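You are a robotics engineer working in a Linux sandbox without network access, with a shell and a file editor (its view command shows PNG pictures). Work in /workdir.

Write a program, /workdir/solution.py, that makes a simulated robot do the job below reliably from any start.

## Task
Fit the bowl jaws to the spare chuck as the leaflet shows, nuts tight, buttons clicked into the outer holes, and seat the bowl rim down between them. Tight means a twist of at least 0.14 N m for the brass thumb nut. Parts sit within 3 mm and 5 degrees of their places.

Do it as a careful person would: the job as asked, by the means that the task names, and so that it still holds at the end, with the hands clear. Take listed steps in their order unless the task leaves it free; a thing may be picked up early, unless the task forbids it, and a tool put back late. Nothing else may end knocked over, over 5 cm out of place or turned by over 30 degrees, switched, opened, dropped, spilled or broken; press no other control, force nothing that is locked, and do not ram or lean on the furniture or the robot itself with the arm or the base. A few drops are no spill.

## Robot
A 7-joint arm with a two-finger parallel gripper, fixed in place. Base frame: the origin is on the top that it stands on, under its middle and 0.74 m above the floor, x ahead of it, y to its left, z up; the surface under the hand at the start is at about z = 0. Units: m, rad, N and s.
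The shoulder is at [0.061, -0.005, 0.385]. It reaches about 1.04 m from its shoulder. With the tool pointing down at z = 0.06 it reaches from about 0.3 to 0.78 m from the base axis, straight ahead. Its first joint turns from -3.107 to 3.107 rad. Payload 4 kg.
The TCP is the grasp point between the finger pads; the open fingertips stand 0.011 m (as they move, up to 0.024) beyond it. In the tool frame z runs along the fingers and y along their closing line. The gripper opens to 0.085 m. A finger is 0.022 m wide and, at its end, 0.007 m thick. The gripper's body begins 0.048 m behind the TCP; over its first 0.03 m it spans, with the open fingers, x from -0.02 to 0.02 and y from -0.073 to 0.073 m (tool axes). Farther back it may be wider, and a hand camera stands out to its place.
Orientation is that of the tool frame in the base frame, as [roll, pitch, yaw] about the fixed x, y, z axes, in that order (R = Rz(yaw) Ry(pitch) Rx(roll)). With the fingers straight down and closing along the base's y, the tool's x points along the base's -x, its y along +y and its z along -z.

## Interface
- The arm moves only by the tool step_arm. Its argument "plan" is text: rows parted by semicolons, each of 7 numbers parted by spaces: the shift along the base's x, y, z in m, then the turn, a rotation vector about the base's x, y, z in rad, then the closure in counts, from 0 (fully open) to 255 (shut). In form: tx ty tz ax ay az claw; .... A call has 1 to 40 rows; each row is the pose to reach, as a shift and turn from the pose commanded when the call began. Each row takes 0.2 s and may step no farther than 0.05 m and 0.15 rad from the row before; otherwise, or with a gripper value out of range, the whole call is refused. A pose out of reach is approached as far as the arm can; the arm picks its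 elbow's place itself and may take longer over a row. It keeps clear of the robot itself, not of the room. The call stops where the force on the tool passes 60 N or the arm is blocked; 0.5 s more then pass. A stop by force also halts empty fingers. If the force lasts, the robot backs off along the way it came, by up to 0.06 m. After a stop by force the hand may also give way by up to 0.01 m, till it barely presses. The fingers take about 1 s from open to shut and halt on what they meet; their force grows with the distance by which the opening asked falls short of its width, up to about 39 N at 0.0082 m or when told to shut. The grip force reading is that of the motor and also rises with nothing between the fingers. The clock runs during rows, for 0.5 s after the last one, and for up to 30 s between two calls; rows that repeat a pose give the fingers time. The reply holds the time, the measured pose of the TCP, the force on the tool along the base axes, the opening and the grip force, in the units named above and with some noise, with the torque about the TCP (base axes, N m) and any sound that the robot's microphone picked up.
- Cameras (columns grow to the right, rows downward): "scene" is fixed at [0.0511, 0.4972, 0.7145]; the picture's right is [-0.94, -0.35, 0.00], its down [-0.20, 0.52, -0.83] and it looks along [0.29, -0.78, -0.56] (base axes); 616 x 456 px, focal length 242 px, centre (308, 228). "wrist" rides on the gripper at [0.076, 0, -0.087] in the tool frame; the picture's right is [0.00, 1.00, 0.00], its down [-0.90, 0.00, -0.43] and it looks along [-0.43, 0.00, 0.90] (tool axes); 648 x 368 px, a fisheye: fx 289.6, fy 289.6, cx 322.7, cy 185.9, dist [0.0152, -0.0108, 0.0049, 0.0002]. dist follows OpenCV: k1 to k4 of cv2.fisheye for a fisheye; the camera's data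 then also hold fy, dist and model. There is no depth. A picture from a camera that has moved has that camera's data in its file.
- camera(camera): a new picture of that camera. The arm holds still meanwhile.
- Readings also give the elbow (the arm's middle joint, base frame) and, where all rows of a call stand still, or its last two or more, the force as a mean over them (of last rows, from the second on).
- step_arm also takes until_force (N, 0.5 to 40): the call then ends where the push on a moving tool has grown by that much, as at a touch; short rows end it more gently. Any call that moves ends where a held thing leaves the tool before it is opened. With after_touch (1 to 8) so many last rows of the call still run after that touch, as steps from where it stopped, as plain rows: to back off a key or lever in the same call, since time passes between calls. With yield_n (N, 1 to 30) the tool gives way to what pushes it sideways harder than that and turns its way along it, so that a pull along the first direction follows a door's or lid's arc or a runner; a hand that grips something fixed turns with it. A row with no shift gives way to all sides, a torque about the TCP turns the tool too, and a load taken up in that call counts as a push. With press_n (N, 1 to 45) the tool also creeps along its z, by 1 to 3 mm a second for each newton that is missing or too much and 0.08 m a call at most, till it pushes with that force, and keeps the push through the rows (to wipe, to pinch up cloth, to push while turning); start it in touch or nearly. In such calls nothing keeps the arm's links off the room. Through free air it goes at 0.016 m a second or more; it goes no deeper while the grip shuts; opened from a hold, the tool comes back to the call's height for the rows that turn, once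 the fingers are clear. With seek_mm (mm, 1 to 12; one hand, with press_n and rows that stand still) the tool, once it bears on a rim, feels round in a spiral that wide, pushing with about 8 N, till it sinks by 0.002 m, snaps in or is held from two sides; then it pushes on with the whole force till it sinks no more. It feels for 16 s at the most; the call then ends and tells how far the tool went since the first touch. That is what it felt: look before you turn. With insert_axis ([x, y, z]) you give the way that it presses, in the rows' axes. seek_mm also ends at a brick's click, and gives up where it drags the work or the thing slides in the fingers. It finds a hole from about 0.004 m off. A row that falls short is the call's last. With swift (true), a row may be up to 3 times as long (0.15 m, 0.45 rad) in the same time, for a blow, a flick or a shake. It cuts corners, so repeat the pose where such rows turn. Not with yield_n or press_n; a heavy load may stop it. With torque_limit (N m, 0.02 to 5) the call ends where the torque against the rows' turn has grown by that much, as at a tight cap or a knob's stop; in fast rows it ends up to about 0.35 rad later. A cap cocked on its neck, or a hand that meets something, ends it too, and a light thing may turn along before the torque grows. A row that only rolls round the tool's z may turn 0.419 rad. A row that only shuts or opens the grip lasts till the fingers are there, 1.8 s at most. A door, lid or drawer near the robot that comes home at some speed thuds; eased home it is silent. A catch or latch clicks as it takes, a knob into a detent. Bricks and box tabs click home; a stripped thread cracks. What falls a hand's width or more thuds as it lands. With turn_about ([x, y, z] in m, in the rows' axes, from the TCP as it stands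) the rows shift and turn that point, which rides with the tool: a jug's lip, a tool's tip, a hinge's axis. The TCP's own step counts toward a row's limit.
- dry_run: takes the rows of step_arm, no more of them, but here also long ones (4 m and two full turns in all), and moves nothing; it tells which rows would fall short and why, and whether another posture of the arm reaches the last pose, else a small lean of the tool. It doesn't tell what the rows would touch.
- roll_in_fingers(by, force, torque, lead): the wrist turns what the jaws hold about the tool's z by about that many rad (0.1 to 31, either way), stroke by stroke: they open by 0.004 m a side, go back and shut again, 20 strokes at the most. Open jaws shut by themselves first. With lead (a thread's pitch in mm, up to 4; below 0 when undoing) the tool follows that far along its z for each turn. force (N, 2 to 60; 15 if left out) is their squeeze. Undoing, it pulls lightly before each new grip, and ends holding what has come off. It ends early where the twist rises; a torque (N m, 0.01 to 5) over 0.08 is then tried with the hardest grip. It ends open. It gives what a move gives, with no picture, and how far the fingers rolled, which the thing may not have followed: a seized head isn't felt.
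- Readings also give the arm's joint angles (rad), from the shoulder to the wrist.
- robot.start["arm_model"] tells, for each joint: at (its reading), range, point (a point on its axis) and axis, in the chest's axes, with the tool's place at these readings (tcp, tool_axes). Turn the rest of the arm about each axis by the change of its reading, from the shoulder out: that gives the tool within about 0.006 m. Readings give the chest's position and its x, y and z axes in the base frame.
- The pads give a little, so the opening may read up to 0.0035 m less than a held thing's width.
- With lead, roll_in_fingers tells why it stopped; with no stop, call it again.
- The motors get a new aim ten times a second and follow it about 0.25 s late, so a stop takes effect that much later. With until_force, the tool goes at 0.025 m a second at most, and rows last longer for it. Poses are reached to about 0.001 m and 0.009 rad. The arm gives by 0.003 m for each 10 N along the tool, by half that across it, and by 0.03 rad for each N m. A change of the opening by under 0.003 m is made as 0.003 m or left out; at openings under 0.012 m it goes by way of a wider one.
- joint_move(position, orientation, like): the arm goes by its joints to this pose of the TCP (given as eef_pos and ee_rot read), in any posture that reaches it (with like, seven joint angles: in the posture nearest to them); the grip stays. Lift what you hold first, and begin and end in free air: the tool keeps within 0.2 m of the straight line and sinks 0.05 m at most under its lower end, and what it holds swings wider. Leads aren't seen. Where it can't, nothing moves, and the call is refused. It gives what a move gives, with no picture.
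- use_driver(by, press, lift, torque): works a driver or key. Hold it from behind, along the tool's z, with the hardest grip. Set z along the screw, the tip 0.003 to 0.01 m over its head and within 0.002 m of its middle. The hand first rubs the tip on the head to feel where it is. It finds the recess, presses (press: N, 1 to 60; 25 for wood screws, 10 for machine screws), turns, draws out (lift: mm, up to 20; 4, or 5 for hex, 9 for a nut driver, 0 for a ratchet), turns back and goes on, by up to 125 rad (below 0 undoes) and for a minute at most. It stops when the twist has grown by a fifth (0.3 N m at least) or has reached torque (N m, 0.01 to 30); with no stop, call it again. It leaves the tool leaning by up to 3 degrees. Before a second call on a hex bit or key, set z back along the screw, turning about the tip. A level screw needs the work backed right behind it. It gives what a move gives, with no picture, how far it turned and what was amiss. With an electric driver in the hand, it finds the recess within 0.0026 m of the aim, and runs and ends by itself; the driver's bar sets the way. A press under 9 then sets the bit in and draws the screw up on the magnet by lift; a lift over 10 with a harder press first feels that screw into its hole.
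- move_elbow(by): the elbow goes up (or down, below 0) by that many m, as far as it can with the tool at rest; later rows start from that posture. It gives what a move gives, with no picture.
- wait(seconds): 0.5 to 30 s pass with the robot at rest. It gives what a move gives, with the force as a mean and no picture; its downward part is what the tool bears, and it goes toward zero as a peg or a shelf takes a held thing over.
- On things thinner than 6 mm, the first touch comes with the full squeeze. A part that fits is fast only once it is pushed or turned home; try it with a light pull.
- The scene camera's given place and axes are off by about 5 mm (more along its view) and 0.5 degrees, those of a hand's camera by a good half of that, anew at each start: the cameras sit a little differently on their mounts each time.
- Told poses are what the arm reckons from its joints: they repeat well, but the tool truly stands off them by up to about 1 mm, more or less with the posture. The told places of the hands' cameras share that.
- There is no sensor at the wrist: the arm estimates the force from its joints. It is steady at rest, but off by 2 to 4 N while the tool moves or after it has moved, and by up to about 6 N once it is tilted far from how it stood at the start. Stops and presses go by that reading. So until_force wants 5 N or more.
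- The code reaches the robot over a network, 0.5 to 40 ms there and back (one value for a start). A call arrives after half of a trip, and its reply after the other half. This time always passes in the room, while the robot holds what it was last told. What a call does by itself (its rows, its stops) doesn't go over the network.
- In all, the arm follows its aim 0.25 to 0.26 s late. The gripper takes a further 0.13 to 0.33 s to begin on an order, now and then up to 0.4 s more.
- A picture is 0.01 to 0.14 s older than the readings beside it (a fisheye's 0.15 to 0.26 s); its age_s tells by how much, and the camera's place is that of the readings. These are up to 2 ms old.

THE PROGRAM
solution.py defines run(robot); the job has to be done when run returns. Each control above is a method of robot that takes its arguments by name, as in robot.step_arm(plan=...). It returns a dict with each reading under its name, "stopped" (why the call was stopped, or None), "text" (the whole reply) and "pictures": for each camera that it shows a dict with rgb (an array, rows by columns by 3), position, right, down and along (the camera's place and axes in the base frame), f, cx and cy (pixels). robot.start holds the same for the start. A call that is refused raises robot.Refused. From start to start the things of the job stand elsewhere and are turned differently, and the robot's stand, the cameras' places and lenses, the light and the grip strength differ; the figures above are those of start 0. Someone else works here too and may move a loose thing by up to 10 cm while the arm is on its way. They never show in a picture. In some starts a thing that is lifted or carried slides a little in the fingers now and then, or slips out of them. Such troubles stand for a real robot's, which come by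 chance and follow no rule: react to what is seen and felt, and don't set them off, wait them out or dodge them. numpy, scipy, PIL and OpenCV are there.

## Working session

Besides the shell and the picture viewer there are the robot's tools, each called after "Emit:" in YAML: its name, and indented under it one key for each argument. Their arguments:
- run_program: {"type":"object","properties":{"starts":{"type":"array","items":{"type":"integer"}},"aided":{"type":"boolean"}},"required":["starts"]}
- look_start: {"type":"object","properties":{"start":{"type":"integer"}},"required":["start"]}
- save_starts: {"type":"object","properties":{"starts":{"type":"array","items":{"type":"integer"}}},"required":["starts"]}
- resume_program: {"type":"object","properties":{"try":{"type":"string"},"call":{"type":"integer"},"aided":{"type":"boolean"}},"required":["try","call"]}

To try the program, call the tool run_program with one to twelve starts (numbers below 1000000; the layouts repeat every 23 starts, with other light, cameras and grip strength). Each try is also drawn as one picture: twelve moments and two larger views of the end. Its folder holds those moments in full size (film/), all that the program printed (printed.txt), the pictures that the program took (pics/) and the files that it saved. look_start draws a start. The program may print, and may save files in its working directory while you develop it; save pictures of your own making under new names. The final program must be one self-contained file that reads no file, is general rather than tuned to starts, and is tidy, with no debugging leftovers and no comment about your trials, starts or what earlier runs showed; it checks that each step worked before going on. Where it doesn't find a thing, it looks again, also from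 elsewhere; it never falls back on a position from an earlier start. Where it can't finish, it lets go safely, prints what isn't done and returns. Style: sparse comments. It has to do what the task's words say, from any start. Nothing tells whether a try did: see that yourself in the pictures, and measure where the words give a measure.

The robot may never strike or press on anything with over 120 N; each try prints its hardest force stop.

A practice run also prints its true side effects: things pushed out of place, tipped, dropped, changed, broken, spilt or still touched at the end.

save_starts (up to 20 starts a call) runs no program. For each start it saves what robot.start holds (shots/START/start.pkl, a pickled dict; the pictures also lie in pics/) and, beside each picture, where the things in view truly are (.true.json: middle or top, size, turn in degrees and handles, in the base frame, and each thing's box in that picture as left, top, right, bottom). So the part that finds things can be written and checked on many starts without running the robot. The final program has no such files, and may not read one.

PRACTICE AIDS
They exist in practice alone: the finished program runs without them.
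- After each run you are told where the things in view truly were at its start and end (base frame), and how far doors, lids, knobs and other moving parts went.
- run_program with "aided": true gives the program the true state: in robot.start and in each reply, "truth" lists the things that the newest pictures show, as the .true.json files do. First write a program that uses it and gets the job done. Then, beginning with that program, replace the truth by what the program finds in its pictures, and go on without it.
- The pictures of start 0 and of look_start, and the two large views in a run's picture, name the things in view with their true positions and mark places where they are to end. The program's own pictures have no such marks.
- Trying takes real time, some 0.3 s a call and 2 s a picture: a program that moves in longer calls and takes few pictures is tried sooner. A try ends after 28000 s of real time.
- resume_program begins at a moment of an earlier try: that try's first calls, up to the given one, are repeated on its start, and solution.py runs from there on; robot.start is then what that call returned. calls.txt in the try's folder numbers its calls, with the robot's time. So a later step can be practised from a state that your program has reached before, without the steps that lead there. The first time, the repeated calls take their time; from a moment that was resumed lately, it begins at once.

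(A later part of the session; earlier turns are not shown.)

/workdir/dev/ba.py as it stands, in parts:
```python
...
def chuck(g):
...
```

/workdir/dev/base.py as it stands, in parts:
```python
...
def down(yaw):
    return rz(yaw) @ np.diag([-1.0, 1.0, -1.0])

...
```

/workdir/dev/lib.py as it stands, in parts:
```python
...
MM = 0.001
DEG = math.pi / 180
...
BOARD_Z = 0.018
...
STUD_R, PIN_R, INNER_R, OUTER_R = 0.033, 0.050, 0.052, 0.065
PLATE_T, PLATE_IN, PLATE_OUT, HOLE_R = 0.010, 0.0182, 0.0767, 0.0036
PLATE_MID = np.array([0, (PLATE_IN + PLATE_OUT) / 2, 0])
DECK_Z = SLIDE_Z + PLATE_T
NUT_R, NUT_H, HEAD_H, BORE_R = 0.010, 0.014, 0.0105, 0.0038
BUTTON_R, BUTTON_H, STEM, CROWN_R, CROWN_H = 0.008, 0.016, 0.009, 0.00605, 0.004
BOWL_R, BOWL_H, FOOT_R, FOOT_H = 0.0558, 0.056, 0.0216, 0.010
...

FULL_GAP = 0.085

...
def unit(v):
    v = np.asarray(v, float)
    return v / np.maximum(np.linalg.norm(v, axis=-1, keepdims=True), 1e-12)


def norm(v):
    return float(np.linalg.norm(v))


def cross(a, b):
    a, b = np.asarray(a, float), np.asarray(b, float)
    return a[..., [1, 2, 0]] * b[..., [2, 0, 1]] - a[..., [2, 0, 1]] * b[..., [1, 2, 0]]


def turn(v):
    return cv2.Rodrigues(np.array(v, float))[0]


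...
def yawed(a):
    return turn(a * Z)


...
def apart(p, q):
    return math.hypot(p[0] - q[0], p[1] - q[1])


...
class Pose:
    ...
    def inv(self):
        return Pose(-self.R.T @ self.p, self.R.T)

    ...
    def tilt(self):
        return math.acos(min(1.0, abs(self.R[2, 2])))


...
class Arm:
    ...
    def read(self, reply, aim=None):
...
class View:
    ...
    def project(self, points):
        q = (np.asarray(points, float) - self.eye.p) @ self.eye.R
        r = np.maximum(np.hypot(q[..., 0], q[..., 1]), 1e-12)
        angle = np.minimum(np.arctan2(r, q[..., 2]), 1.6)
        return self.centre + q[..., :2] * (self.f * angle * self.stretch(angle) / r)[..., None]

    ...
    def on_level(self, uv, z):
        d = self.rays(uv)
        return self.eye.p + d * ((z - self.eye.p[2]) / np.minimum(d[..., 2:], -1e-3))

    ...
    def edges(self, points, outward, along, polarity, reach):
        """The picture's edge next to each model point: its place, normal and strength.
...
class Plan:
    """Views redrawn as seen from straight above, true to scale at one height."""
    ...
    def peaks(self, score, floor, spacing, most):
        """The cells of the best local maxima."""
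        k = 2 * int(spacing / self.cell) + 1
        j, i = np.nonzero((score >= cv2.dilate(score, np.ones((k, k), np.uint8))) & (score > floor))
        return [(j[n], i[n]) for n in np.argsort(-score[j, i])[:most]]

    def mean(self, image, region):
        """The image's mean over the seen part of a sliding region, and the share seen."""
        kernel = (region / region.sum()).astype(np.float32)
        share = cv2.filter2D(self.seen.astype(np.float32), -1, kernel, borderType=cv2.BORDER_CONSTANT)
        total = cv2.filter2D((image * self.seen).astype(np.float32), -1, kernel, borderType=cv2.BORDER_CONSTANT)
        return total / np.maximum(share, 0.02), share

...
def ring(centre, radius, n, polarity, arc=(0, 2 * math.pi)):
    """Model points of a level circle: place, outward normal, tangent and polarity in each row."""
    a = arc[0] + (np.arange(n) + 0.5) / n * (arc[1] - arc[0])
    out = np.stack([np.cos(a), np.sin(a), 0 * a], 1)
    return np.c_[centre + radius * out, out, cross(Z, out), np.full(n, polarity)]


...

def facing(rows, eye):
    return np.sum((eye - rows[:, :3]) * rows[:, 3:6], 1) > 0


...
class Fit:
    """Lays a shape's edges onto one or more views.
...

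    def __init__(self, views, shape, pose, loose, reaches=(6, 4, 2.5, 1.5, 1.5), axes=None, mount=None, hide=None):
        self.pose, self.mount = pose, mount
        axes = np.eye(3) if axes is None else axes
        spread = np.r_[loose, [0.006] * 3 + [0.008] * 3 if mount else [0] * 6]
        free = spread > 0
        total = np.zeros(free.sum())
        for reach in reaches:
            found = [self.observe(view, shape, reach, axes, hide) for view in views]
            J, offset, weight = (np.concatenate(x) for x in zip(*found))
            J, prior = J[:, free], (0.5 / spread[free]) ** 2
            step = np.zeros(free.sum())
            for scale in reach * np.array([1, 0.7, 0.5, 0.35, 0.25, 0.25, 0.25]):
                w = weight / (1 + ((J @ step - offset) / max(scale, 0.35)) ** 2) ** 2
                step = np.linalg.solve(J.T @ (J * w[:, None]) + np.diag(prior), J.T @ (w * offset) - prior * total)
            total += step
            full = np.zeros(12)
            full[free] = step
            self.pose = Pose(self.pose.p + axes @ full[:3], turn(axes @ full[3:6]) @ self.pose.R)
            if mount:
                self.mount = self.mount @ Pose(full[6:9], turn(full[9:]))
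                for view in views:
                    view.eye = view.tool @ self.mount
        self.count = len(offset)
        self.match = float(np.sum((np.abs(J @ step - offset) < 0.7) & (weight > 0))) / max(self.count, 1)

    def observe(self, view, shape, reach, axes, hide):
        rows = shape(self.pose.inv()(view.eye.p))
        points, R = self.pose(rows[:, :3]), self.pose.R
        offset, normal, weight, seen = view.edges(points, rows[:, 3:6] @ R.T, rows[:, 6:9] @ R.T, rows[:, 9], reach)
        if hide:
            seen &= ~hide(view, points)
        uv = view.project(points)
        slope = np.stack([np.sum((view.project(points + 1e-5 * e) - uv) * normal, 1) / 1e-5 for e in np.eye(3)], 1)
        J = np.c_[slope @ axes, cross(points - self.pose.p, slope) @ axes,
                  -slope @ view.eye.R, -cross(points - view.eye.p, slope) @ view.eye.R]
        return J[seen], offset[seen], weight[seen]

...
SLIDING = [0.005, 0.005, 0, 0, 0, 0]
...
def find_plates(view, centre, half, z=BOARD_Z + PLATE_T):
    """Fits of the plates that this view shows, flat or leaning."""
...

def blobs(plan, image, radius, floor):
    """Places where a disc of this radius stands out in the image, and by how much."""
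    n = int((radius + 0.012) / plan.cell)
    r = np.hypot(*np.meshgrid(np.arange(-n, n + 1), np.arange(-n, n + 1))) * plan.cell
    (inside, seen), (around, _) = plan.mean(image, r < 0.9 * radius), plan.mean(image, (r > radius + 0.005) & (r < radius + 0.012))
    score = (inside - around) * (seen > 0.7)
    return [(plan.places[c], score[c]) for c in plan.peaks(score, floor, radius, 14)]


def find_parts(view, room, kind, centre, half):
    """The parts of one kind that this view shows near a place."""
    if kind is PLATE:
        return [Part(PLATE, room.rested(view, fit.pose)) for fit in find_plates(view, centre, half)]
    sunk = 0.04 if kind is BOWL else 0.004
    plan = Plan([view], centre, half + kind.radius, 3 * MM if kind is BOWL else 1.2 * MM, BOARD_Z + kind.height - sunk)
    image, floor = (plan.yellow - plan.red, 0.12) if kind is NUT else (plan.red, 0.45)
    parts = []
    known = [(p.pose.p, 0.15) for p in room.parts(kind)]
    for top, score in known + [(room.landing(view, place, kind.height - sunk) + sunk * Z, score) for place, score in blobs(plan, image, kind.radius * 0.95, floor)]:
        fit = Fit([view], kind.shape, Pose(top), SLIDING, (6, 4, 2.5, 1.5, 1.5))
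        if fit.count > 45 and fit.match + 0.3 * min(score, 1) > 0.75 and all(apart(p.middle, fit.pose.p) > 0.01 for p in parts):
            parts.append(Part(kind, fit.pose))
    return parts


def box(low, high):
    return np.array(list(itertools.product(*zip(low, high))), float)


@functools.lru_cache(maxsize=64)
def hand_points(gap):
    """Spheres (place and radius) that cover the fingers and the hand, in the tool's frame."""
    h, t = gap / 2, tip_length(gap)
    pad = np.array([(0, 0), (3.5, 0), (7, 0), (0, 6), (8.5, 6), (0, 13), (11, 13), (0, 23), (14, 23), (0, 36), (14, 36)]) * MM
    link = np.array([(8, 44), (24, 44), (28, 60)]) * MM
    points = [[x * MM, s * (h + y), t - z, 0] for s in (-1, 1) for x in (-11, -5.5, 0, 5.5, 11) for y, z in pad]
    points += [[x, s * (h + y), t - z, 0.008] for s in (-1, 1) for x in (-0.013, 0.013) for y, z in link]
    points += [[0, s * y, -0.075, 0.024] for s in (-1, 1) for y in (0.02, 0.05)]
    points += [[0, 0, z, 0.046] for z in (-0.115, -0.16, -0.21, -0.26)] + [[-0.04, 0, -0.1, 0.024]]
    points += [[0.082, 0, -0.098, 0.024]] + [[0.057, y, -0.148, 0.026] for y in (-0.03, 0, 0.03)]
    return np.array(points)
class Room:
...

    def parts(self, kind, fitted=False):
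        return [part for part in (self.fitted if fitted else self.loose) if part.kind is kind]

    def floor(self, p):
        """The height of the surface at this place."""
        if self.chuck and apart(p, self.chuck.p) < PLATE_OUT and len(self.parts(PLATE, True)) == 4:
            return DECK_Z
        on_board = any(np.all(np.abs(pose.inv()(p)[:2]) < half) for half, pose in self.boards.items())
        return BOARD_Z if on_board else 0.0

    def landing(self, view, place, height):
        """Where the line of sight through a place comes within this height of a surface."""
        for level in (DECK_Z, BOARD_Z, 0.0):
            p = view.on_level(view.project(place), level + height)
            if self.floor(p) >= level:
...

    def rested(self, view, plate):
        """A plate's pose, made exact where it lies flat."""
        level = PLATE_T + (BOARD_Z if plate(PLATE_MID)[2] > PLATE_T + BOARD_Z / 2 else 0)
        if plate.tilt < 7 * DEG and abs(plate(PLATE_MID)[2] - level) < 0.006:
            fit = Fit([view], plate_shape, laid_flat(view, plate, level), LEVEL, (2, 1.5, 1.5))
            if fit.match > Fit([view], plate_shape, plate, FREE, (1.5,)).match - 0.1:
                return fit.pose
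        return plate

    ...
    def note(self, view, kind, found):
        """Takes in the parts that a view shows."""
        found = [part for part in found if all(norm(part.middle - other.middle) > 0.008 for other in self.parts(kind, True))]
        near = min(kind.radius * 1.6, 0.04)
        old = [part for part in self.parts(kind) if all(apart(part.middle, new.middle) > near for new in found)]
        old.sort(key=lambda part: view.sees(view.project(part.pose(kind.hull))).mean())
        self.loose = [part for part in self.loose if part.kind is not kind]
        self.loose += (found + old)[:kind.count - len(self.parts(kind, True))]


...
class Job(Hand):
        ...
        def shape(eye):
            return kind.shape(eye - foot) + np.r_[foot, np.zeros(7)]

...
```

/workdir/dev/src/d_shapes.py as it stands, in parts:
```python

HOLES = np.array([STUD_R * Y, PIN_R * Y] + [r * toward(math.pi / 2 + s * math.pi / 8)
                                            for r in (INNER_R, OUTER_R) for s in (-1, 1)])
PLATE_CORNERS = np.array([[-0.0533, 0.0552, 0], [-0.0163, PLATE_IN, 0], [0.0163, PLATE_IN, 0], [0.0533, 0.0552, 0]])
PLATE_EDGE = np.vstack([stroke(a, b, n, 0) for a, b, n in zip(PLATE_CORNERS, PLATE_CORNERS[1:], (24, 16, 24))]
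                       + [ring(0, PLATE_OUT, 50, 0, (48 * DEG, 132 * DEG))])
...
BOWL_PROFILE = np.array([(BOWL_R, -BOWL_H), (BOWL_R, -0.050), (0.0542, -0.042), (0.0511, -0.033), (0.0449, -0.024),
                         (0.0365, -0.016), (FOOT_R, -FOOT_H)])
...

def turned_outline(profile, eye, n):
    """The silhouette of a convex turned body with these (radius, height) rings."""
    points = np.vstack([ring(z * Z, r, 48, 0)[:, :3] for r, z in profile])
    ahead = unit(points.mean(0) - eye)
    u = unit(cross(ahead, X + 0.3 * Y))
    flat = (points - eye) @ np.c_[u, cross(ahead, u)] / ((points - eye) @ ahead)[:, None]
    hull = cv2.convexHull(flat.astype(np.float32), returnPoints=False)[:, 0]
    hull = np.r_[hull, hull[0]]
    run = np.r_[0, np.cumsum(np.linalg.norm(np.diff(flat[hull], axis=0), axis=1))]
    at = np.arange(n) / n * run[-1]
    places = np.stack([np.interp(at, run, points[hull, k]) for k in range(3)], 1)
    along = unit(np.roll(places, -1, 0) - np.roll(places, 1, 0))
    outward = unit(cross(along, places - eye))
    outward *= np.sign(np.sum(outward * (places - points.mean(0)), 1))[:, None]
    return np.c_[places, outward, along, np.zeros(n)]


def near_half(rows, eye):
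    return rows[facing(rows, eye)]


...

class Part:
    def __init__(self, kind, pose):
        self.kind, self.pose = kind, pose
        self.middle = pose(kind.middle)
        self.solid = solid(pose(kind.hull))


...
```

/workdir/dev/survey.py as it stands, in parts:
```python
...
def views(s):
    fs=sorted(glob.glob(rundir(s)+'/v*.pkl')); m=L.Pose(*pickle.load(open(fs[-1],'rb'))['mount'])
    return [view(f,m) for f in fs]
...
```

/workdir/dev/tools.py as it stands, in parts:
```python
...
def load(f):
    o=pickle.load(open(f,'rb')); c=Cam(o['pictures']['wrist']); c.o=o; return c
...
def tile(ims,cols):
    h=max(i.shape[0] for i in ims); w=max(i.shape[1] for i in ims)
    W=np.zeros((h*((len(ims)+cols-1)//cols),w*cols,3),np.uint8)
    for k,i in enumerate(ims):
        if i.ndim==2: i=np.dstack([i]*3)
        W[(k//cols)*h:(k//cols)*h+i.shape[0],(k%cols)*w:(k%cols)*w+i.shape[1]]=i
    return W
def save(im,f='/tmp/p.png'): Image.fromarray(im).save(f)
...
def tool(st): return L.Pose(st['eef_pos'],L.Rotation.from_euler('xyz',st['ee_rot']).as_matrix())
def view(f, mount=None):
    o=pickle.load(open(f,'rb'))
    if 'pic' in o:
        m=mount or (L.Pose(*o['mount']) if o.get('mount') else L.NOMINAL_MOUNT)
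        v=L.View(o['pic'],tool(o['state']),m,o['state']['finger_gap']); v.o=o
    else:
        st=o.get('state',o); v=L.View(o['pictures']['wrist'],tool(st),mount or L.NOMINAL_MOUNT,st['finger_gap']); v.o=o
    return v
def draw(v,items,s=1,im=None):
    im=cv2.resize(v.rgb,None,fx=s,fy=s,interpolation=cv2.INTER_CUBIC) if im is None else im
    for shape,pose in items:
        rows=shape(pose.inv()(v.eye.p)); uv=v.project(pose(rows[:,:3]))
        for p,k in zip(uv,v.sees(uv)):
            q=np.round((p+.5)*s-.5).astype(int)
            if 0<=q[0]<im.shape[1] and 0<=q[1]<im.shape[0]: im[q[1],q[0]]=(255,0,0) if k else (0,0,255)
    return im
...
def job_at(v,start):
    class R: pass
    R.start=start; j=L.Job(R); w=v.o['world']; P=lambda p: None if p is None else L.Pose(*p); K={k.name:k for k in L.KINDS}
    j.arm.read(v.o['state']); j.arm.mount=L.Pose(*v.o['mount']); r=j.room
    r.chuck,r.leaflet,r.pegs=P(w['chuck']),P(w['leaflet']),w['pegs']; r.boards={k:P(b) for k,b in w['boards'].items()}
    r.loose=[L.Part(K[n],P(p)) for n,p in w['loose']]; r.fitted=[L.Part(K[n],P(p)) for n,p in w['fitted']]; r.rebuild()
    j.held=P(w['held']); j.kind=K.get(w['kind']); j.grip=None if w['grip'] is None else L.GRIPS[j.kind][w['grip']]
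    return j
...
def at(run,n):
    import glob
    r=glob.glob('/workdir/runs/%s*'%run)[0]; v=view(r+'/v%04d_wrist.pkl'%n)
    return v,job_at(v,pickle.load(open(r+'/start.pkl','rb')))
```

Emit:
run_program:
  starts: [24,27,29,33]
  aided: true

```text
start 24: the program ran to its end; ended at 375 s after 244 calls; force stops 0; side effects: none; picture: runs/023_start24/film.png
truly, at the start (base frame, m): spare chuck middle [0.5, -0.028, 0.051], turned -39.0 degrees; jaw plate middle [0.708, -0.242, 0.023], turned 135.0 degrees; jaw plate middle [0.611, -0.146, 0.023], turned 135.0 degrees; jaw plate middle [0.619, -0.388, 0.019], turned 62.0 degrees; jaw plate middle [0.541, -0.217, 0.023], turned 135.0 degrees; turned bowl middle [0.261, 0.075, 0.046], turned 137.0 degrees; brass thumb nut middle [0.78, -0.2, 0.025], turned 135.0 degrees; rubber button middle [0.425, 0.139, 0.022], turned 137.0 degrees; rubber button middle [0.389, 0.174, 0.022], turned 137.0 degrees; brass thumb nut middle [0.738, -0.158, 0.025], turned 135.0 degrees; rubber button middle [0.353, 0.208, 0.022], turned 137.0 degrees; rubber button middle [0.316, 0.242, 0.022], turned 137.0 degrees; brass thumb nut middle [0.695, -0.116, 0.025], turned 135.0 degrees; rubber button middle [0.391, 0.103, 0.022], turned 137.0 degrees; rubber button middle [0.355, 0.137, 0.022], turned 137.0 degrees; brass thumb nut middle [0.652, -0.074, 0.025], turned 135.0 degrees
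truly, at the end (base frame, m): spare chuck middle [0.5, -0.028, 0.051], turned -39.0 degrees; jaw plate middle [0.708, -0.242, 0.023], turned 135.0 degrees; jaw plate middle [0.611, -0.146, 0.023], turned 135.0 degrees; turned bowl middle [0.261, 0.075, 0.046], turned 137.0 degrees; rubber button middle [0.457, 0.045, 0.013], turned -96.0 degrees; rubber button middle [0.414, 0.145, 0.026], turned 65.0 degrees; brass thumb nut middle [0.617, -0.093, 0.025], turned 133.0 degrees; rubber button middle [0.427, 0.015, 0.008], turned 6.0 degrees; rubber button middle [0.316, 0.242, 0.022], turned 137.0 degrees; brass thumb nut middle [0.661, -0.097, 0.025], turned 136.0 degrees; rubber button middle [0.434, 0.091, 0.013], turned 12.0 degrees; rubber button middle [0.394, 0.092, 0.026], turned -100.0 degrees; brass thumb nut middle [0.614, -0.055, 0.025], turned 136.0 degrees; rubber button middle [0.318, 0.172, 0.022], turned 137.0 degrees; rubber button middle [0.282, 0.206, 0.022], turned 137.0 degrees; button board middle [0.302, 0.118, 0.009], turned 137.0 degrees
[203] [('ton', 180, 0.013), ('ton', 90, 0.026), ('ton', 90, 0.008), ('ton', 180, 0.013), ('ton', 90, 0.026)]

start 27: the program ran to its end; ended at 361 s after 240 calls; force stops 0; side effects: none; picture: runs/023_start27/film.png
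truly, at the start (base frame, m): spare chuck middle [0.519, -0.069, 0.051], turned -7.0 degrees; jaw plate middle [0.751, -0.285, 0.023], turned 135.0 degrees; jaw plate middle [0.655, -0.189, 0.023], turned 135.0 degrees; jaw plate middle [0.661, -0.364, 0.023], turned 25.0 degrees; jaw plate middle [0.584, -0.26, 0.023], turned 135.0 degrees; turned bowl middle [0.307, 0.041, 0.046], turned 139.0 degrees; brass thumb nut middle [0.824, -0.244, 0.025], turned 135.0 degrees; rubber button middle [0.469, 0.113, 0.022], turned 139.0 degrees; rubber button middle [0.431, 0.146, 0.022], turned 139.0 degrees; brass thumb nut middle [0.767, -0.186, 0.025], turned -93.0 degrees; rubber button middle [0.393, 0.179, 0.022], turned 139.0 degrees; rubber button middle [0.355, 0.211, 0.022], turned 139.0 degrees; brass thumb nut middle [0.739, -0.159, 0.025], turned 135.0 degrees; rubber button middle [0.436, 0.075, 0.022], turned 139.0 degrees; rubber button middle [0.398, 0.108, 0.022], turned 139.0 degrees; brass thumb nut middle [0.696, -0.117, 0.025], turned 135.0 degrees
truly, at the end (base frame, m): spare chuck middle [0.519, -0.069, 0.051], turned -7.0 degrees; jaw plate middle [0.751, -0.285, 0.023], turned 135.0 degrees; jaw plate middle [0.655, -0.189, 0.023], turned 135.0 degrees; jaw plate middle [0.661, -0.364, 0.023], turned 25.0 degrees; jaw plate middle [0.584, -0.26, 0.023], turned 135.0 degrees; turned bowl middle [0.307, 0.041, 0.046], turned 139.0 degrees; brass thumb nut middle [0.824, -0.244, 0.025], turned 135.0 degrees; rubber button middle [0.481, 0.067, 0.013], turned 138.0 degrees; rubber button middle [0.457, 0.076, 0.031], turned 139.0 degrees; brass thumb nut middle [0.767, -0.186, 0.025], turned -93.0 degrees; rubber button middle [0.393, 0.179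, 0.022], turned 139.0 degrees; rubber button middle [0.355, 0.211, 0.022], turned 139.0 degrees; brass thumb nut middle [0.647, -0.12, 0.025], turned 134.0 degrees; rubber button middle [0.486, 0.016, 0.013], turned -150.0 degrees; rubber button middle [0.434, 0.051, 0.026], turned -154.0 degrees; brass thumb nut middle [0.601, -0.066, 0.007], turned -47.0 degrees
[202] [('ton', 0, 0.013), ('ton', 0, 0.031), ('ton', 180, 0.013), ('ton', 90, 0.026), ('nut', 180, 0.007)]

start 29: the program ran to its end; ended at 335 s after 229 calls; force stops 0; side effects: none; picture: runs/023_start29/film.png
truly, at the start (base frame, m): spare chuck middle [0.294, -0.357, 0.051], turned -45.0 degrees; jaw plate middle [0.329, -0.683, 0.023], turned 90.0 degrees; jaw plate middle [0.329, -0.547, 0.023], turned 90.0 degrees; jaw plate middle [0.221, -0.72, 0.023], turned 122.0 degrees; jaw plate middle [0.229, -0.547, 0.023], turned 90.0 degrees; turned bowl middle [0.238, -0.129, 0.046], turned 89.0 degrees; brass thumb nut middle [0.41, -0.705, 0.025], turned 90.0 degrees; rubber button middle [0.397, -0.206, 0.022], turned 89.0 degrees; rubber button middle [0.397, -0.156, 0.022], turned 89.0 degrees; brass thumb nut middle [0.399, -0.619, 0.025], turned -91.0 degrees; rubber button middle [0.398, -0.106, 0.022], turned 89.0 degrees; rubber button middle [0.399, -0.056, 0.022], turned 89.0 degrees; brass thumb nut middle [0.41, -0.585, 0.025], turned 90.0 degrees; rubber button middle [0.347, -0.205, 0.022], turned 89.0 degrees; rubber button middle [0.347, -0.155, 0.022], turned 89.0 degrees; brass thumb nut middle [0.41, -0.525, 0.025], turned 90.0 degrees
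truly, at the end (base frame, m): spare chuck middle [0.294, -0.357, 0.051], turned -45.0 degrees; jaw plate middle [0.329, -0.683, 0.023], turned 90.0 degrees; jaw plate middle [0.329, -0.547, 0.023], turned 90.0 degrees; jaw plate middle [0.221, -0.72, 0.023], turned 122.0 degrees; jaw plate middle [0.229, -0.547, 0.023], turned 90.0 degrees; turned bowl middle [0.238, -0.129, 0.046], turned 89.0 degrees; brass thumb nut middle [0.41, -0.705, 0.025], turned 90.0 degrees; rubber button middle [0.375, -0.354, 0.008], turned 0.0 degrees; rubber button middle [0.388, -0.229, 0.026], turned -7.0 degrees; brass thumb nut middle [0.379, -0.571, 0.025], turned -93.0 degrees; rubber button middle [0.398, -0.106, 0.022], turned 89.0 degrees; rubber button middle [0.399, -0.056, 0.022], turned 89.0 degrees; brass thumb nut middle [0.402, -0.568, 0.025], turned 90.0 degrees; rubber button middle [0.371, -0.287, 0.008], turned 105.0 degrees; rubber button middle [0.282, -0.175, 0.026], turned 143.0 degrees; brass thumb nut middle [0.366, -0.462, 0.007], turned 82.0 degrees
[191] [('ton', 90, 0.008), ('ton', 91, 0.026), ('ton', 90, 0.008), ('ton', 90, 0.026), ('nut', 0, 0.007)]

start 33: the program ran to its end; ended at 368 s after 255 calls; force stops 0; side effects: none; picture: runs/023_start33/film.png
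truly, at the start (base frame, m): spare chuck middle [0.501, -0.013, 0.051], turned 115.0 degrees; jaw plate middle [0.716, -0.25, 0.023], turned 135.0 degrees; jaw plate middle [0.62, -0.154, 0.023], turned 135.0 degrees; jaw plate middle [0.661, -0.367, 0.023], turned 106.0 degrees; jaw plate middle [0.549, -0.225, 0.023], turned 135.0 degrees; turned bowl middle [0.258, 0.07, 0.046], turned 136.0 degrees; brass thumb nut middle [0.778, -0.188, 0.025], turned -23.0 degrees; rubber button middle [0.423, 0.133, 0.022], turned 136.0 degrees; rubber button middle [0.387, 0.168, 0.022], turned 136.0 degrees; brass thumb nut middle [0.746, -0.166, 0.025], turned 135.0 degrees; rubber button middle [0.351, 0.202, 0.022], turned 136.0 degrees; rubber button middle [0.315, 0.237, 0.022], turned 136.0 degrees; brass thumb nut middle [0.704, -0.124, 0.025], turned 135.0 degrees; rubber button middle [0.388, 0.097, 0.022], turned 136.0 degrees; rubber button middle [0.352, 0.132, 0.022], turned 136.0 degrees; brass thumb nut middle [0.661, -0.081, 0.025], turned 135.0 degrees
truly, at the end (base frame, m): spare chuck middle [0.501, -0.013, 0.051], turned 115.0 degrees; jaw plate middle [0.716, -0.25, 0.023], turned 135.0 degrees; jaw plate middle [0.62, -0.154, 0.023], turned 135.0 degrees; jaw plate middle [0.661, -0.367, 0.023], turned 106.0 degrees; jaw plate middle [0.549, -0.225, 0.023], turned 135.0 degrees; turned bowl middle [0.258, 0.07, 0.046], turned 136.0 degrees; brass thumb nut middle [0.778, -0.188, 0.025], turned -23.0 degrees; rubber button middle [0.462, 0.084, 0.008], turned 54.0 degrees; rubber button middle [0.446, 0.08, 0.008], turned 16.0 degrees; brass thumb nut middle [0.612, -0.082, 0.025], turned 135.0 degrees; rubber button middle [0.423, 0.097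, 0.031], turned 145.0 degrees; rubber button middle [0.315, 0.237, 0.022], turned 136.0 degrees; brass thumb nut middle [0.634, -0.083, 0.025], turned 135.0 degrees; rubber button middle [0.429, 0.084, 0.02], turned 73.0 degrees; rubber button middle [0.421, 0.069, 0.013], turned -119.0 degrees; brass thumb nut middle [0.622, -0.064, 0.025], turned 133.0 degrees
[220] [('ton', 90, 0.008), ('ton', 90, 0.008), ('ton', 0, 0.031), ('ton', 123, 0.02), ('ton', 180, 0.013)]
```

```bash
cd /workdir/dev; cat > t3.py <<'E'
from tools import *
from lib import *
ims=[]; DATA=[]
for s,n0 in ((24,203),(27,202),(29,191),(33,220)):
    for f in sorted(glob.glob('../runs/023_start%d/v*wrist.pkl'%s)):
        n=int(f[-14:-10])
        if n<=n0: continue
        v=view(f)
        t=min((t for t in v.o['truth'] if 'nut' in t['name'] or 'rubber' in t['name']),key=lambda t:apart(t['centre'],v.tool.p))
        if v.tool.p[2]-t['centre'][2]>0.07: continue
        u,w=v.project(np.array(t['centre'])).round().astype(int)
        im=cv2.resize(np.pad(v.rgb,((50,50),(50,50),(0,0)))[w+12:w+88,u+12:u+88],None,fx=2.6,fy=2.6,interpolation=cv2.INTER_CUBIC)
        cv2.putText(im,'%d/%d t%d z%.0f'%(s,n,t['tilt'],t['centre'][2]*1000),(2,12),0,0.45,(0,0,255),1); ims.append(im)
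save(tile(ims,8))
E
python3 t3.py
```

```text
(no output)
```

View /tmp/p.png

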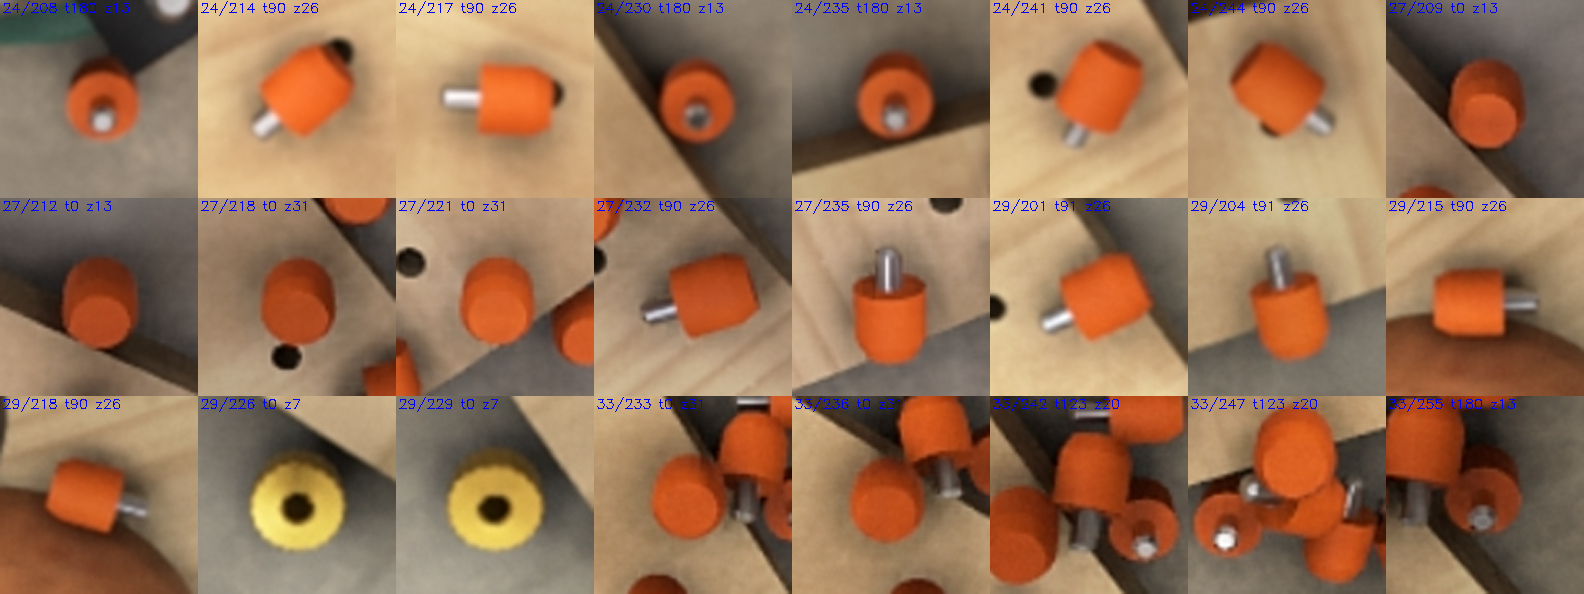

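```bash
cd /workdir/dev; cat > ed.py <<'E'
def sub(f,a,b):
    s=open('/workdir/dev/src/'+f).read(); assert s.count(a)==1,(f,a[:60],s.count(a)); open('/workdir/dev/src/'+f,'w').write(s.replace(a,b))
def between(f,a,b,new):
    """replaces from the start of a up to the start of b (b None: the end)"""
    s=open('/workdir/dev/src/'+f).read(); assert s.count(a)==1,(f,a,s.count(a)); i=s.index(a); j=len(s) if b is None else s.index(b,i+1)
    open('/workdir/dev/src/'+f,'w').write(s[:i]+new+s[j:])
E
python3 - <<'E'
from ed import *
sub('a_geom.py',"NUT_R, NUT_H, HEAD_H, BORE_R = 0.010, 0.014, 0.0105, 0.0038","NUT_R, NUT_H, HEAD_H, BOSS_R, BORE_R = 0.010, 0.014, 0.0105, 0.006, 0.0038")
sub('a_geom.py',"BUTTON_R, BUTTON_H, STEM, CROWN_R, CROWN_H = 0.008, 0.016, 0.009, 0.00605, 0.004","BUTTON_R, BUTTON_H, CROWN_R, CROWN_H, STEM_R, STEM_H = 0.008, 0.016, 0.00605, 0.004, 0.0027, 0.009")
sub('a_geom.py',"FULL_GAP = 0.085","FULL_GAP, FINGER = 0.085, 0.022")
sub('a_geom.py',"return math.acos(min(1.0, abs(self.R[2, 2])))","return math.acos(np.clip(self.R[2, 2], -1, 1))")
sub('c_view.py','''def facing(rows, eye):''','''def placed(shape, pose, eye):
    """The model points of a shape that stands at this pose."""
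    rows = shape(pose.inv()(eye))
    return np.c_[pose(rows[:, :3]), rows[:, 3:6] @ pose.R.T, rows[:, 6:9] @ pose.R.T, rows[:, 9]]


def facing(rows, eye):''')
sub('c_view.py','''        rows = shape(self.pose.inv()(view.eye.p))
        points, R = self.pose(rows[:, :3]), self.pose.R
        offset, normal, weight, seen = view.edges(points, rows[:, 3:6] @ R.T, rows[:, 6:9] @ R.T, rows[:, 9], reach)
        if hide:
            seen &= ~hide(view, points)
''','''        rows = placed(shape, self.pose, view.eye.p)
        points = rows[:, :3]
        offset, normal, weight, seen = view.edges(points, rows[:, 3:6], rows[:, 6:9], rows[:, 9], reach)
''')
sub('c_view.py',"axes=None, mount=None, hide=None):","axes=None, mount=None):")
sub('c_view.py',"self.observe(view, shape, reach, axes, hide) for","self.observe(view, shape, reach, axes) for")
sub('c_view.py',"def observe(self, view, shape, reach, axes, hide):","def observe(self, view, shape, reach, axes):")
between('d_shapes.py','def turned_outline(','    ahead = unit(points.mean(0) - eye)','''def turned_outline(profile, eye, n):
    """The silhouette of a convex turned body with these (radius, height) rings."""
    points = np.vstack([r * CIRCLE + z * Z for r, z in profile])
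''')
sub('d_shapes.py',"HOLES = np.array([STUD_R * Y","CIRCLE = ring(0, 1, 48, 0)[:, :3]\nHOLES = np.array([STUD_R * Y")
between('d_shapes.py','def near_half(','class Part:','''def knob_shape(head, stub, bore, eye):
    """The edges of a turned head with a stub under it, from any side."""
    radius, face = head[0] if eye[2] > 0 else head[-1]
    rim = ring(face * Z, radius, 26, 0)
    rows = [turned_outline(head, eye, 60), rim[facing(rim, eye)]]
    if bore and abs(unit(eye)[2]) > 0.3:
        rows.append(ring((0 if eye[2] > 0 else stub[1]) * Z, bore, 20, 0))
    if unit(eye)[2] < 0.35:
        radius, under = head[-1]
        edge = turned_outline([(stub[0], under), stub], eye, 30)
        ray = eye - edge[:, :3]
        crossing = edge[:, :3] + ray * np.maximum((under - edge[:, 2:3]) / ray[:, 2:], 0)
        rows.append(edge[(ray[:, 2] < 0) | (np.linalg.norm(crossing[:, :2], axis=1) > radius)])
    return np.vstack(rows)


def bowl_shape(eye):
    return np.vstack([ring(0, FOOT_R, 40, 0), turned_outline(BOWL_PROFILE, eye, 90)])


def turned_hull(profile, n=8):
    return np.vstack([ring(z * Z, r / math.cos(math.pi / n), n, 0)[:, :3] for r, z in profile])


def round_holds(radius):
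    return [(np.zeros(3), a * DEG, 2 * radius) for a in range(0, 360, 15)]


class Kind:
    """A kind of part as it lies in one way. Its origin is in its top, `heights` above the surface.

    `holds` are the (middle, heading, width) of the ways to pinch it, `depths` how far down the fingers may go."""

    def __init__(self, name, count, shape, hull, heights, holds, depths, play):
        self.name, self.count, self.shape, self.hull, self.heights = name, count, shape, hull, heights
        self.holds, self.depths, self.play = holds, np.array(depths) * MM, play
        self.middle, self.height = holds[0][0], heights[0]
        self.centre = self.middle - self.height / 2 * Z
        self.radius = max(apart(p, self.middle) for p in hull)
        self.upright, self.lies, self.headings, self.tumbles = self, [self], [0], []

    def topple(self, height, centre, holds, tumbles):
        """Adds the lie that is a quarter turn farther from upright.

        `tumbles` are the (heading, extent) of the sides over which it can be turned back."""
        pose = Pose(-centre * Z, turn(-len(self.lies) * math.pi / 2 * Y)) @ Pose(-self.centre)
        lie = Kind(self.name, self.count, functools.partial(placed, self.shape, pose), pose(self.hull), [height],
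                   holds, [height / MM - 1.5, height / MM - 3.5], self.play)
        lie.upright, lie.centre, lie.tumbles = self, -centre * Z, tumbles
        lie.headings = np.arange(0, 360, 30 if len(self.lies) == 1 else 360) * DEG
        self.lies.append(lie)


def knob(name, count, head, stub, bore, heights, width, depths):
    """A nut or a button: upright, on its side, and upside down."""
    radius, length, middle = width / 2, -stub[1], -head[-1][1] / 2
    hull = turned_hull([(radius, 0), head[-1], stub])
    kind = Kind(name, count, functools.partial(knob_shape, head, stub, bore), hull, heights, round_holds(radius),
                depths, 0.0115)
    kind.centre = -middle * Z
    holds = [(np.zeros(3), a, width) for a in (0, math.pi)]
    holds += [((length / 2 - middle) * X, a, length) for a in (-math.pi / 2, math.pi / 2)]
    kind.topple(width, radius, holds, [(0, length - middle - 2 * MM)])
    kind.topple(length, length - middle, kind.holds, [(a, radius + 2 * MM) for _, a, _ in kind.holds])
    return kind


PLATE_RIM = np.vstack([PLATE_CORNERS, PLATE_EDGE[[12, 52, 68, 78, 89, 99, 109], :3], PLATE_MID])
PLATE = Kind('jaw plate', 4, plate_shape, np.vstack([PLATE_RIM, PLATE_RIM - PLATE_T * Z]), [PLATE_T],
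             [(PLATE_MID, a, PLATE_OUT - PLATE_IN) for a in (0, math.pi)], (8.5, 7, 5.5, 4.5), 0.010)
NUT = knob('thumb nut', 4, [(NUT_R, 0), (NUT_R, -HEAD_H)], (BOSS_R, -NUT_H), BORE_R, [NUT_H], 0.0208, (11, 9, 6))
BUTTON = knob('button', 8, [(CROWN_R, 0), (BUTTON_R, -CROWN_H), (BUTTON_R, -BUTTON_H)], (STEM_R, -BUTTON_H - STEM_H), 0,
              [BUTTON_H, BUTTON_H + STEM_H], 2 * BUTTON_R, (12.5, 10))
BOWL = Kind('bowl', 1, bowl_shape, turned_hull([*BOWL_PROFILE[::2], (FOOT_R, 0)], 12), [BOWL_H],
            round_holds(FOOT_R), (9, 7), 0.016)
BOWL.centre = -0.04 * Z
KINDS = (PLATE, NUT, BUTTON, BOWL)


''')
between('e_find.py','def blobs(',None,'''def blobs(plan, image, radius, floor):
    """The middles of the places where a disc of this radius stands out in the image, and by how much."""
    n = int((radius + 0.012) / plan.cell)
    r = np.hypot(*np.meshgrid(np.arange(-n, n + 1), np.arange(-n, n + 1))) * plan.cell
    inside, seen = plan.mean(image, r < 0.9 * radius)
    around, _ = plan.mean(image, (r > radius + 0.005) & (r < radius + 0.012))
    score, found = (inside - around) * (seen > 0.7), []
    for cell in plan.peaks(score, floor, radius, 14):
        weight = np.clip(3 * (image - around[cell]) / score[cell] - 1.2, 0, 1) * plan.seen + 1e-6
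        place = plan.places[cell]
        for _ in range(3):
            window = np.linalg.norm(plan.places - place, axis=2) < radius + 0.006
            place = np.average(plan.places[window], 0, weight[window])
        found.append((place, score[cell]))
    return found


def fit_round(views, kind, pose):
    return Fit(views, kind.shape, pose, SLIDING if len(kind.headings) == 1 else [0.005, 0.005, 0, 0, 0, 0.3])


def identify(views, room, kind, place):
    """The lie that best explains what the last view shows toward a place: its part and fit."""
    uv, options = views[-1].project(place), []
    for lie in kind.lies:
        for height, level in itertools.product(lie.heights, room.levels(kind)):
            top = views[-1].on_level(uv, level + height + lie.centre[2]) - lie.centre
            if any(room.floor(top + 3 * MM * d) == level for d in (X, -X, Y, -Y)):
                for angle in lie.headings:
                    fit = fit_round(views, lie, Pose(top, yawed(angle)))
                    doubt = 0.06 * (lie is not kind or height > kind.height)
                    options.append((fit.match - doubt - 0.5 * (fit.count < 45), lie, fit))
        if options and max(option[0] for option in options) > 0.93:
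            break
    _, lie, fit = max(options, key=lambda option: option[0], default=(0, None, None))
    return (Part(lie, fit.pose), fit) if fit else (None, None)


def find_parts(view, room, kind, centre, half):
    """The parts of one kind that this view shows near a place."""
    if kind is PLATE:
        return [Part(PLATE, room.rested(view, fit.pose)) for fit in find_plates(view, centre, half)]
    parts = []
    for part in room.parts(kind):
        fit = fit_round([view], part.kind, part.pose)
        if apart(part.middle, centre) < half and fit.holds(0.75, 45):
            parts.append(Part(part.kind, fit.pose))
    cell, level = 3 * MM if kind is BOWL else 1.2 * MM, BOARD_Z + kind.height + kind.centre[2]
    plan, radius = Plan([view], centre, half + kind.radius, cell, level), 0.95 * kind.radius
    if kind is NUT:
        spots = blobs(plan, plan.yellow - plan.red, radius, 0.12)
        spots += [(place, 0) for place, _ in blobs(plan, plan.shade, radius, 0.3)[:4]]
    else:
        spots = blobs(plan, plan.red, radius, 0.45)
    for place, score in spots:
        others = parts + room.parts(kind, True) + ([] if kind is BOWL else room.parts(BOWL))
        ray = unit(place - view.eye.p)
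        if all(norm(cross(ray, p.pose(p.kind.centre) - view.eye.p)) > 1.1 * p.kind.upright.radius for p in others):
            part, fit = identify([view], room, kind, place)
            if part and fit.holds(0.78 - 0.3 * min(score, 1), 45):
                parts.append(part)
    return parts
''')
between('f_room.py','    def parts(self','    def rested(','''    def parts(self, kind, fitted=False):
        return [part for part in (self.fitted if fitted else self.loose) if part.kind.upright is kind]

    def levels(self, kind):
        return (BOARD_Z, 0.0) if kind is PLATE or len(self.parts(PLATE, True)) < 4 else (DECK_Z, BOARD_Z, 0.0)

    def floor(self, p):
        """The height of the surface at this place."""
        if self.chuck and apart(p, self.chuck.p) < PLATE_OUT and len(self.parts(PLATE, True)) == 4:
            return DECK_Z
        on_board = any(np.all(np.abs(pose.inv()(p)[:2]) < half) for half, pose in self.boards.items())
        return BOARD_Z if on_board else 0.0

''')
sub('f_room.py',"self.loose = [part for part in self.loose if part.kind is not kind]","self.loose = [part for part in self.loose if part.kind.upright is not kind]")
sub('f_room.py',"view.project(part.pose(kind.hull))","view.project(part.pose(part.kind.hull))")
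E
./build.sh; cat > t4.py <<'E'
from tools import *
from lib import *
import time
def world(v,run):
    v.o['world']['grip']=None
    return job_at(v,pickle.load(open(run+'/start.pkl','rb')))
def lie_of(t): return 0 if t['tilt']<45 else 1 if t['tilt']<135 else 2
ims=[]
for s,n0 in ((24,203),(27,202),(29,191),(33,220)):
    run='../runs/023_start%d'%s
    for f in sorted(glob.glob(run+'/v*wrist.pkl')):
        n=int(f[-14:-10])
        if n<=n0: continue
        v=view(f); j=world(v,run); j.room.loose=[p for p in j.room.loose if p.kind in (BOWL,PLATE)]
        t=min((t for t in v.o['truth'] if 'nut' in t['name'] or 'rubber' in t['name']),key=lambda t:apart(t['centre'],v.tool.p))
        kind=NUT if 'nut' in t['name'] else BUTTON; c=np.array(t['centre'])
        t0=time.time(); ps=find_parts(v,j.room,kind,c,0.13)
        ctr=lambda p:p.pose((p.kind.hull.max(0)+p.kind.hull.min(0))/2)
        p=min(ps,key=lambda p:norm(ctr(p)-c),default=None)
        ok=p and norm(ctr(p)-c)<0.0025 and kind.lies.index(p.kind)==lie_of(t)
        print(s,n,kind.name[-3:],t['tilt'],'h%.0f'%((v.tool.p[2]-c[2])*1000),'ok' if ok else 'BAD',p and (kind.lies.index(p.kind),((ctr(p)-c)*1000).round(1),round(fit_round([v],p.kind,p.pose).match,2)),len(ps),'%.1fs'%(time.time()-t0))
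        if not ok:
            u,w=v.project(c).round().astype(int)
            im=draw(v,[(q.kind.shape,q.pose) for q in ps],3); ims.append(np.pad(im,((150,150),(150,150),(0,0)))[3*w+30:3*w+270,3*u+30:3*u+270])
if ims: save(tile(ims,6))
E
python3 t4.py
```

```text
24 208 ton 180 h57 ok (2, array([-0.6,  0.3, -0.5]), 0.73) 2 0.8s
24 211 ton 90 h102 ok (1, array([ 0.2,  0.4, -0. ]), 0.61) 4 1.6s
24 214 ton 90 h57 ok (1, array([-0. ,  0.3, -0. ]), 0.74) 4 1.1s
24 217 ton 90 h57 ok (1, array([ 0.1,  0.5, -0. ]), 0.79) 5 0.9s
24 222 ton 90 h102 ok (1, array([ 0.8, -0.5,  0. ]), 0.78) 5 1.0s
24 227 ton 180 h102 BAD (0, array([-1.4, -1. , -9.5]), 0.58) 4 1.1s
24 230 ton 180 h57 ok (2, array([-0.2, -0.8, -0.5]), 0.82) 3 1.1s
24 235 ton 180 h57 BAD (0, array([-1.2,  1.1, -9.5]), 0.49) 5 1.1s
24 238 ton 90 h102 ok (1, array([ 0. , -0.6, -0. ]), 0.92) 6 1.4s
24 241 ton 90 h57 ok (1, array([ 0.1, -0.8, -0. ]), 0.87) 5 1.2s
24 244 ton 90 h57 ok (1, array([-0.3, -0.8, -0. ]), 0.78) 5 1.0s
27 206 ton 0 h102 ok (0, array([ 0.4, -0.4, -0.5]), 0.9) 5 1.2s
27 209 ton 0 h57 ok (0, array([ 0.1, -0.4, -0.5]), 0.9) 5 1.1s
27 212 ton 0 h57 ok (0, array([ 0.3, -0.3, -0.5]), 0.92) 4 0.9s
27 215 ton 0 h102 ok (0, array([ 0. , -0.1, -0.5]), 0.96) 6 1.2s
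27 218 ton 0 h57 ok (0, array([-0.1,  0.2, -0.5]), 0.9) 5 1.2s
27 221 ton 0 h57 ok (0, array([ 0. ,  0.2, -0.5]), 0.83) 7 0.9s
27 226 ton 180 h102 ok (2, array([ 0.1, -0.2, -0.5]), 0.79) 4 0.8s
27 229 ton 90 h102 ok (1, array([-0.3, -0.3, -0. ]), 0.71) 5 1.2s
27 232 ton 90 h57 ok (1, array([-0.6, -0.5, -0. ]), 0.66) 5 1.1s
27 235 ton 90 h57 ok (1, array([-0.2, -0.5, -0. ]), 0.71) 4 1.2s
27 240 nut 180 h102 BAD (0, array([ 46.2, -54.4,  18. ]), 0.91) 1 2.1s
29 195 ton 90 h102 BAD (1, array([-0.9,  8.4,  0. ]), 0.53) 2 0.6s
29 198 ton 91 h102 ok (1, array([-0.6,  0.4, -0. ]), 0.67) 3 1.0s
29 201 ton 91 h57 ok (1, array([-1.1,  0.3, -0. ]), 0.68) 3 0.9s
29 204 ton 91 h57 ok (1, array([-0.5,  0.2, -0. ]), 0.88) 4 0.6s
29 209 ton 90 h102 ok (1, array([0.3, 0.2, 0. ]), 0.64) 2 0.4s
29 212 ton 90 h102 BAD (0, array([65.6, 70.3, -4.5]), 1.0) 5 0.5s
29 215 ton 90 h57 BAD (0, array([65.8, 70.5, -4.5]), 1.0) 5 0.7s
29 218 ton 90 h57 BAD (0, array([65.6, 70.1, -4.5]), 1.0) 6 0.9s
29 223 nut 0 h102 ok (0, array([0.1, 0.3, 0. ]), 0.73) 3 2.8s
29 226 nut 0 h57 ok (0, array([0.2, 0.2, 0. ]), 0.86) 2 2.5s
29 229 nut 0 h57 ok (0, array([0.2, 0.1, 0. ]), 0.89) 2 2.4s
33 224 ton 90 h102 ok (1, array([0.8, 1.3, 0. ]), 0.58) 4 0.8s
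33 227 ton 90 h102 BAD (1, array([ 3.4, -8.2,  0. ]), 0.51) 4 1.0s
33 230 ton 0 h102 BAD (0, array([-2. ,  0.7, -9.5]), 0.76) 5 1.1s
33 233 ton 0 h57 BAD (0, array([-1.9,  0.6, -9.5]), 0.64) 2 1.5s
33 236 ton 0 h57 ok (0, array([ 0.1,  0.8, -0.5]), 0.85) 5 1.1s
33 239 ton 123 h102 BAD (1, array([ -3.4,  -0.8, -12. ]), 0.59) 5 1.2s
33 242 ton 123 h57 BAD (1, array([ -2.7,   4. , -12. ]), 0.46) 4 1.1s
33 247 ton 123 h57 BAD (0, array([-4.5, 11.6,  1.5]), 0.67) 2 1.5s
33 252 ton 180 h103 BAD (1, array([12.8, 19.9, -5. ]), 0.54) 5 1.2s
33 255 ton 180 h58 BAD (1, array([ 8. , 19.8, -5. ]), 0.56) 4 1.3s
```

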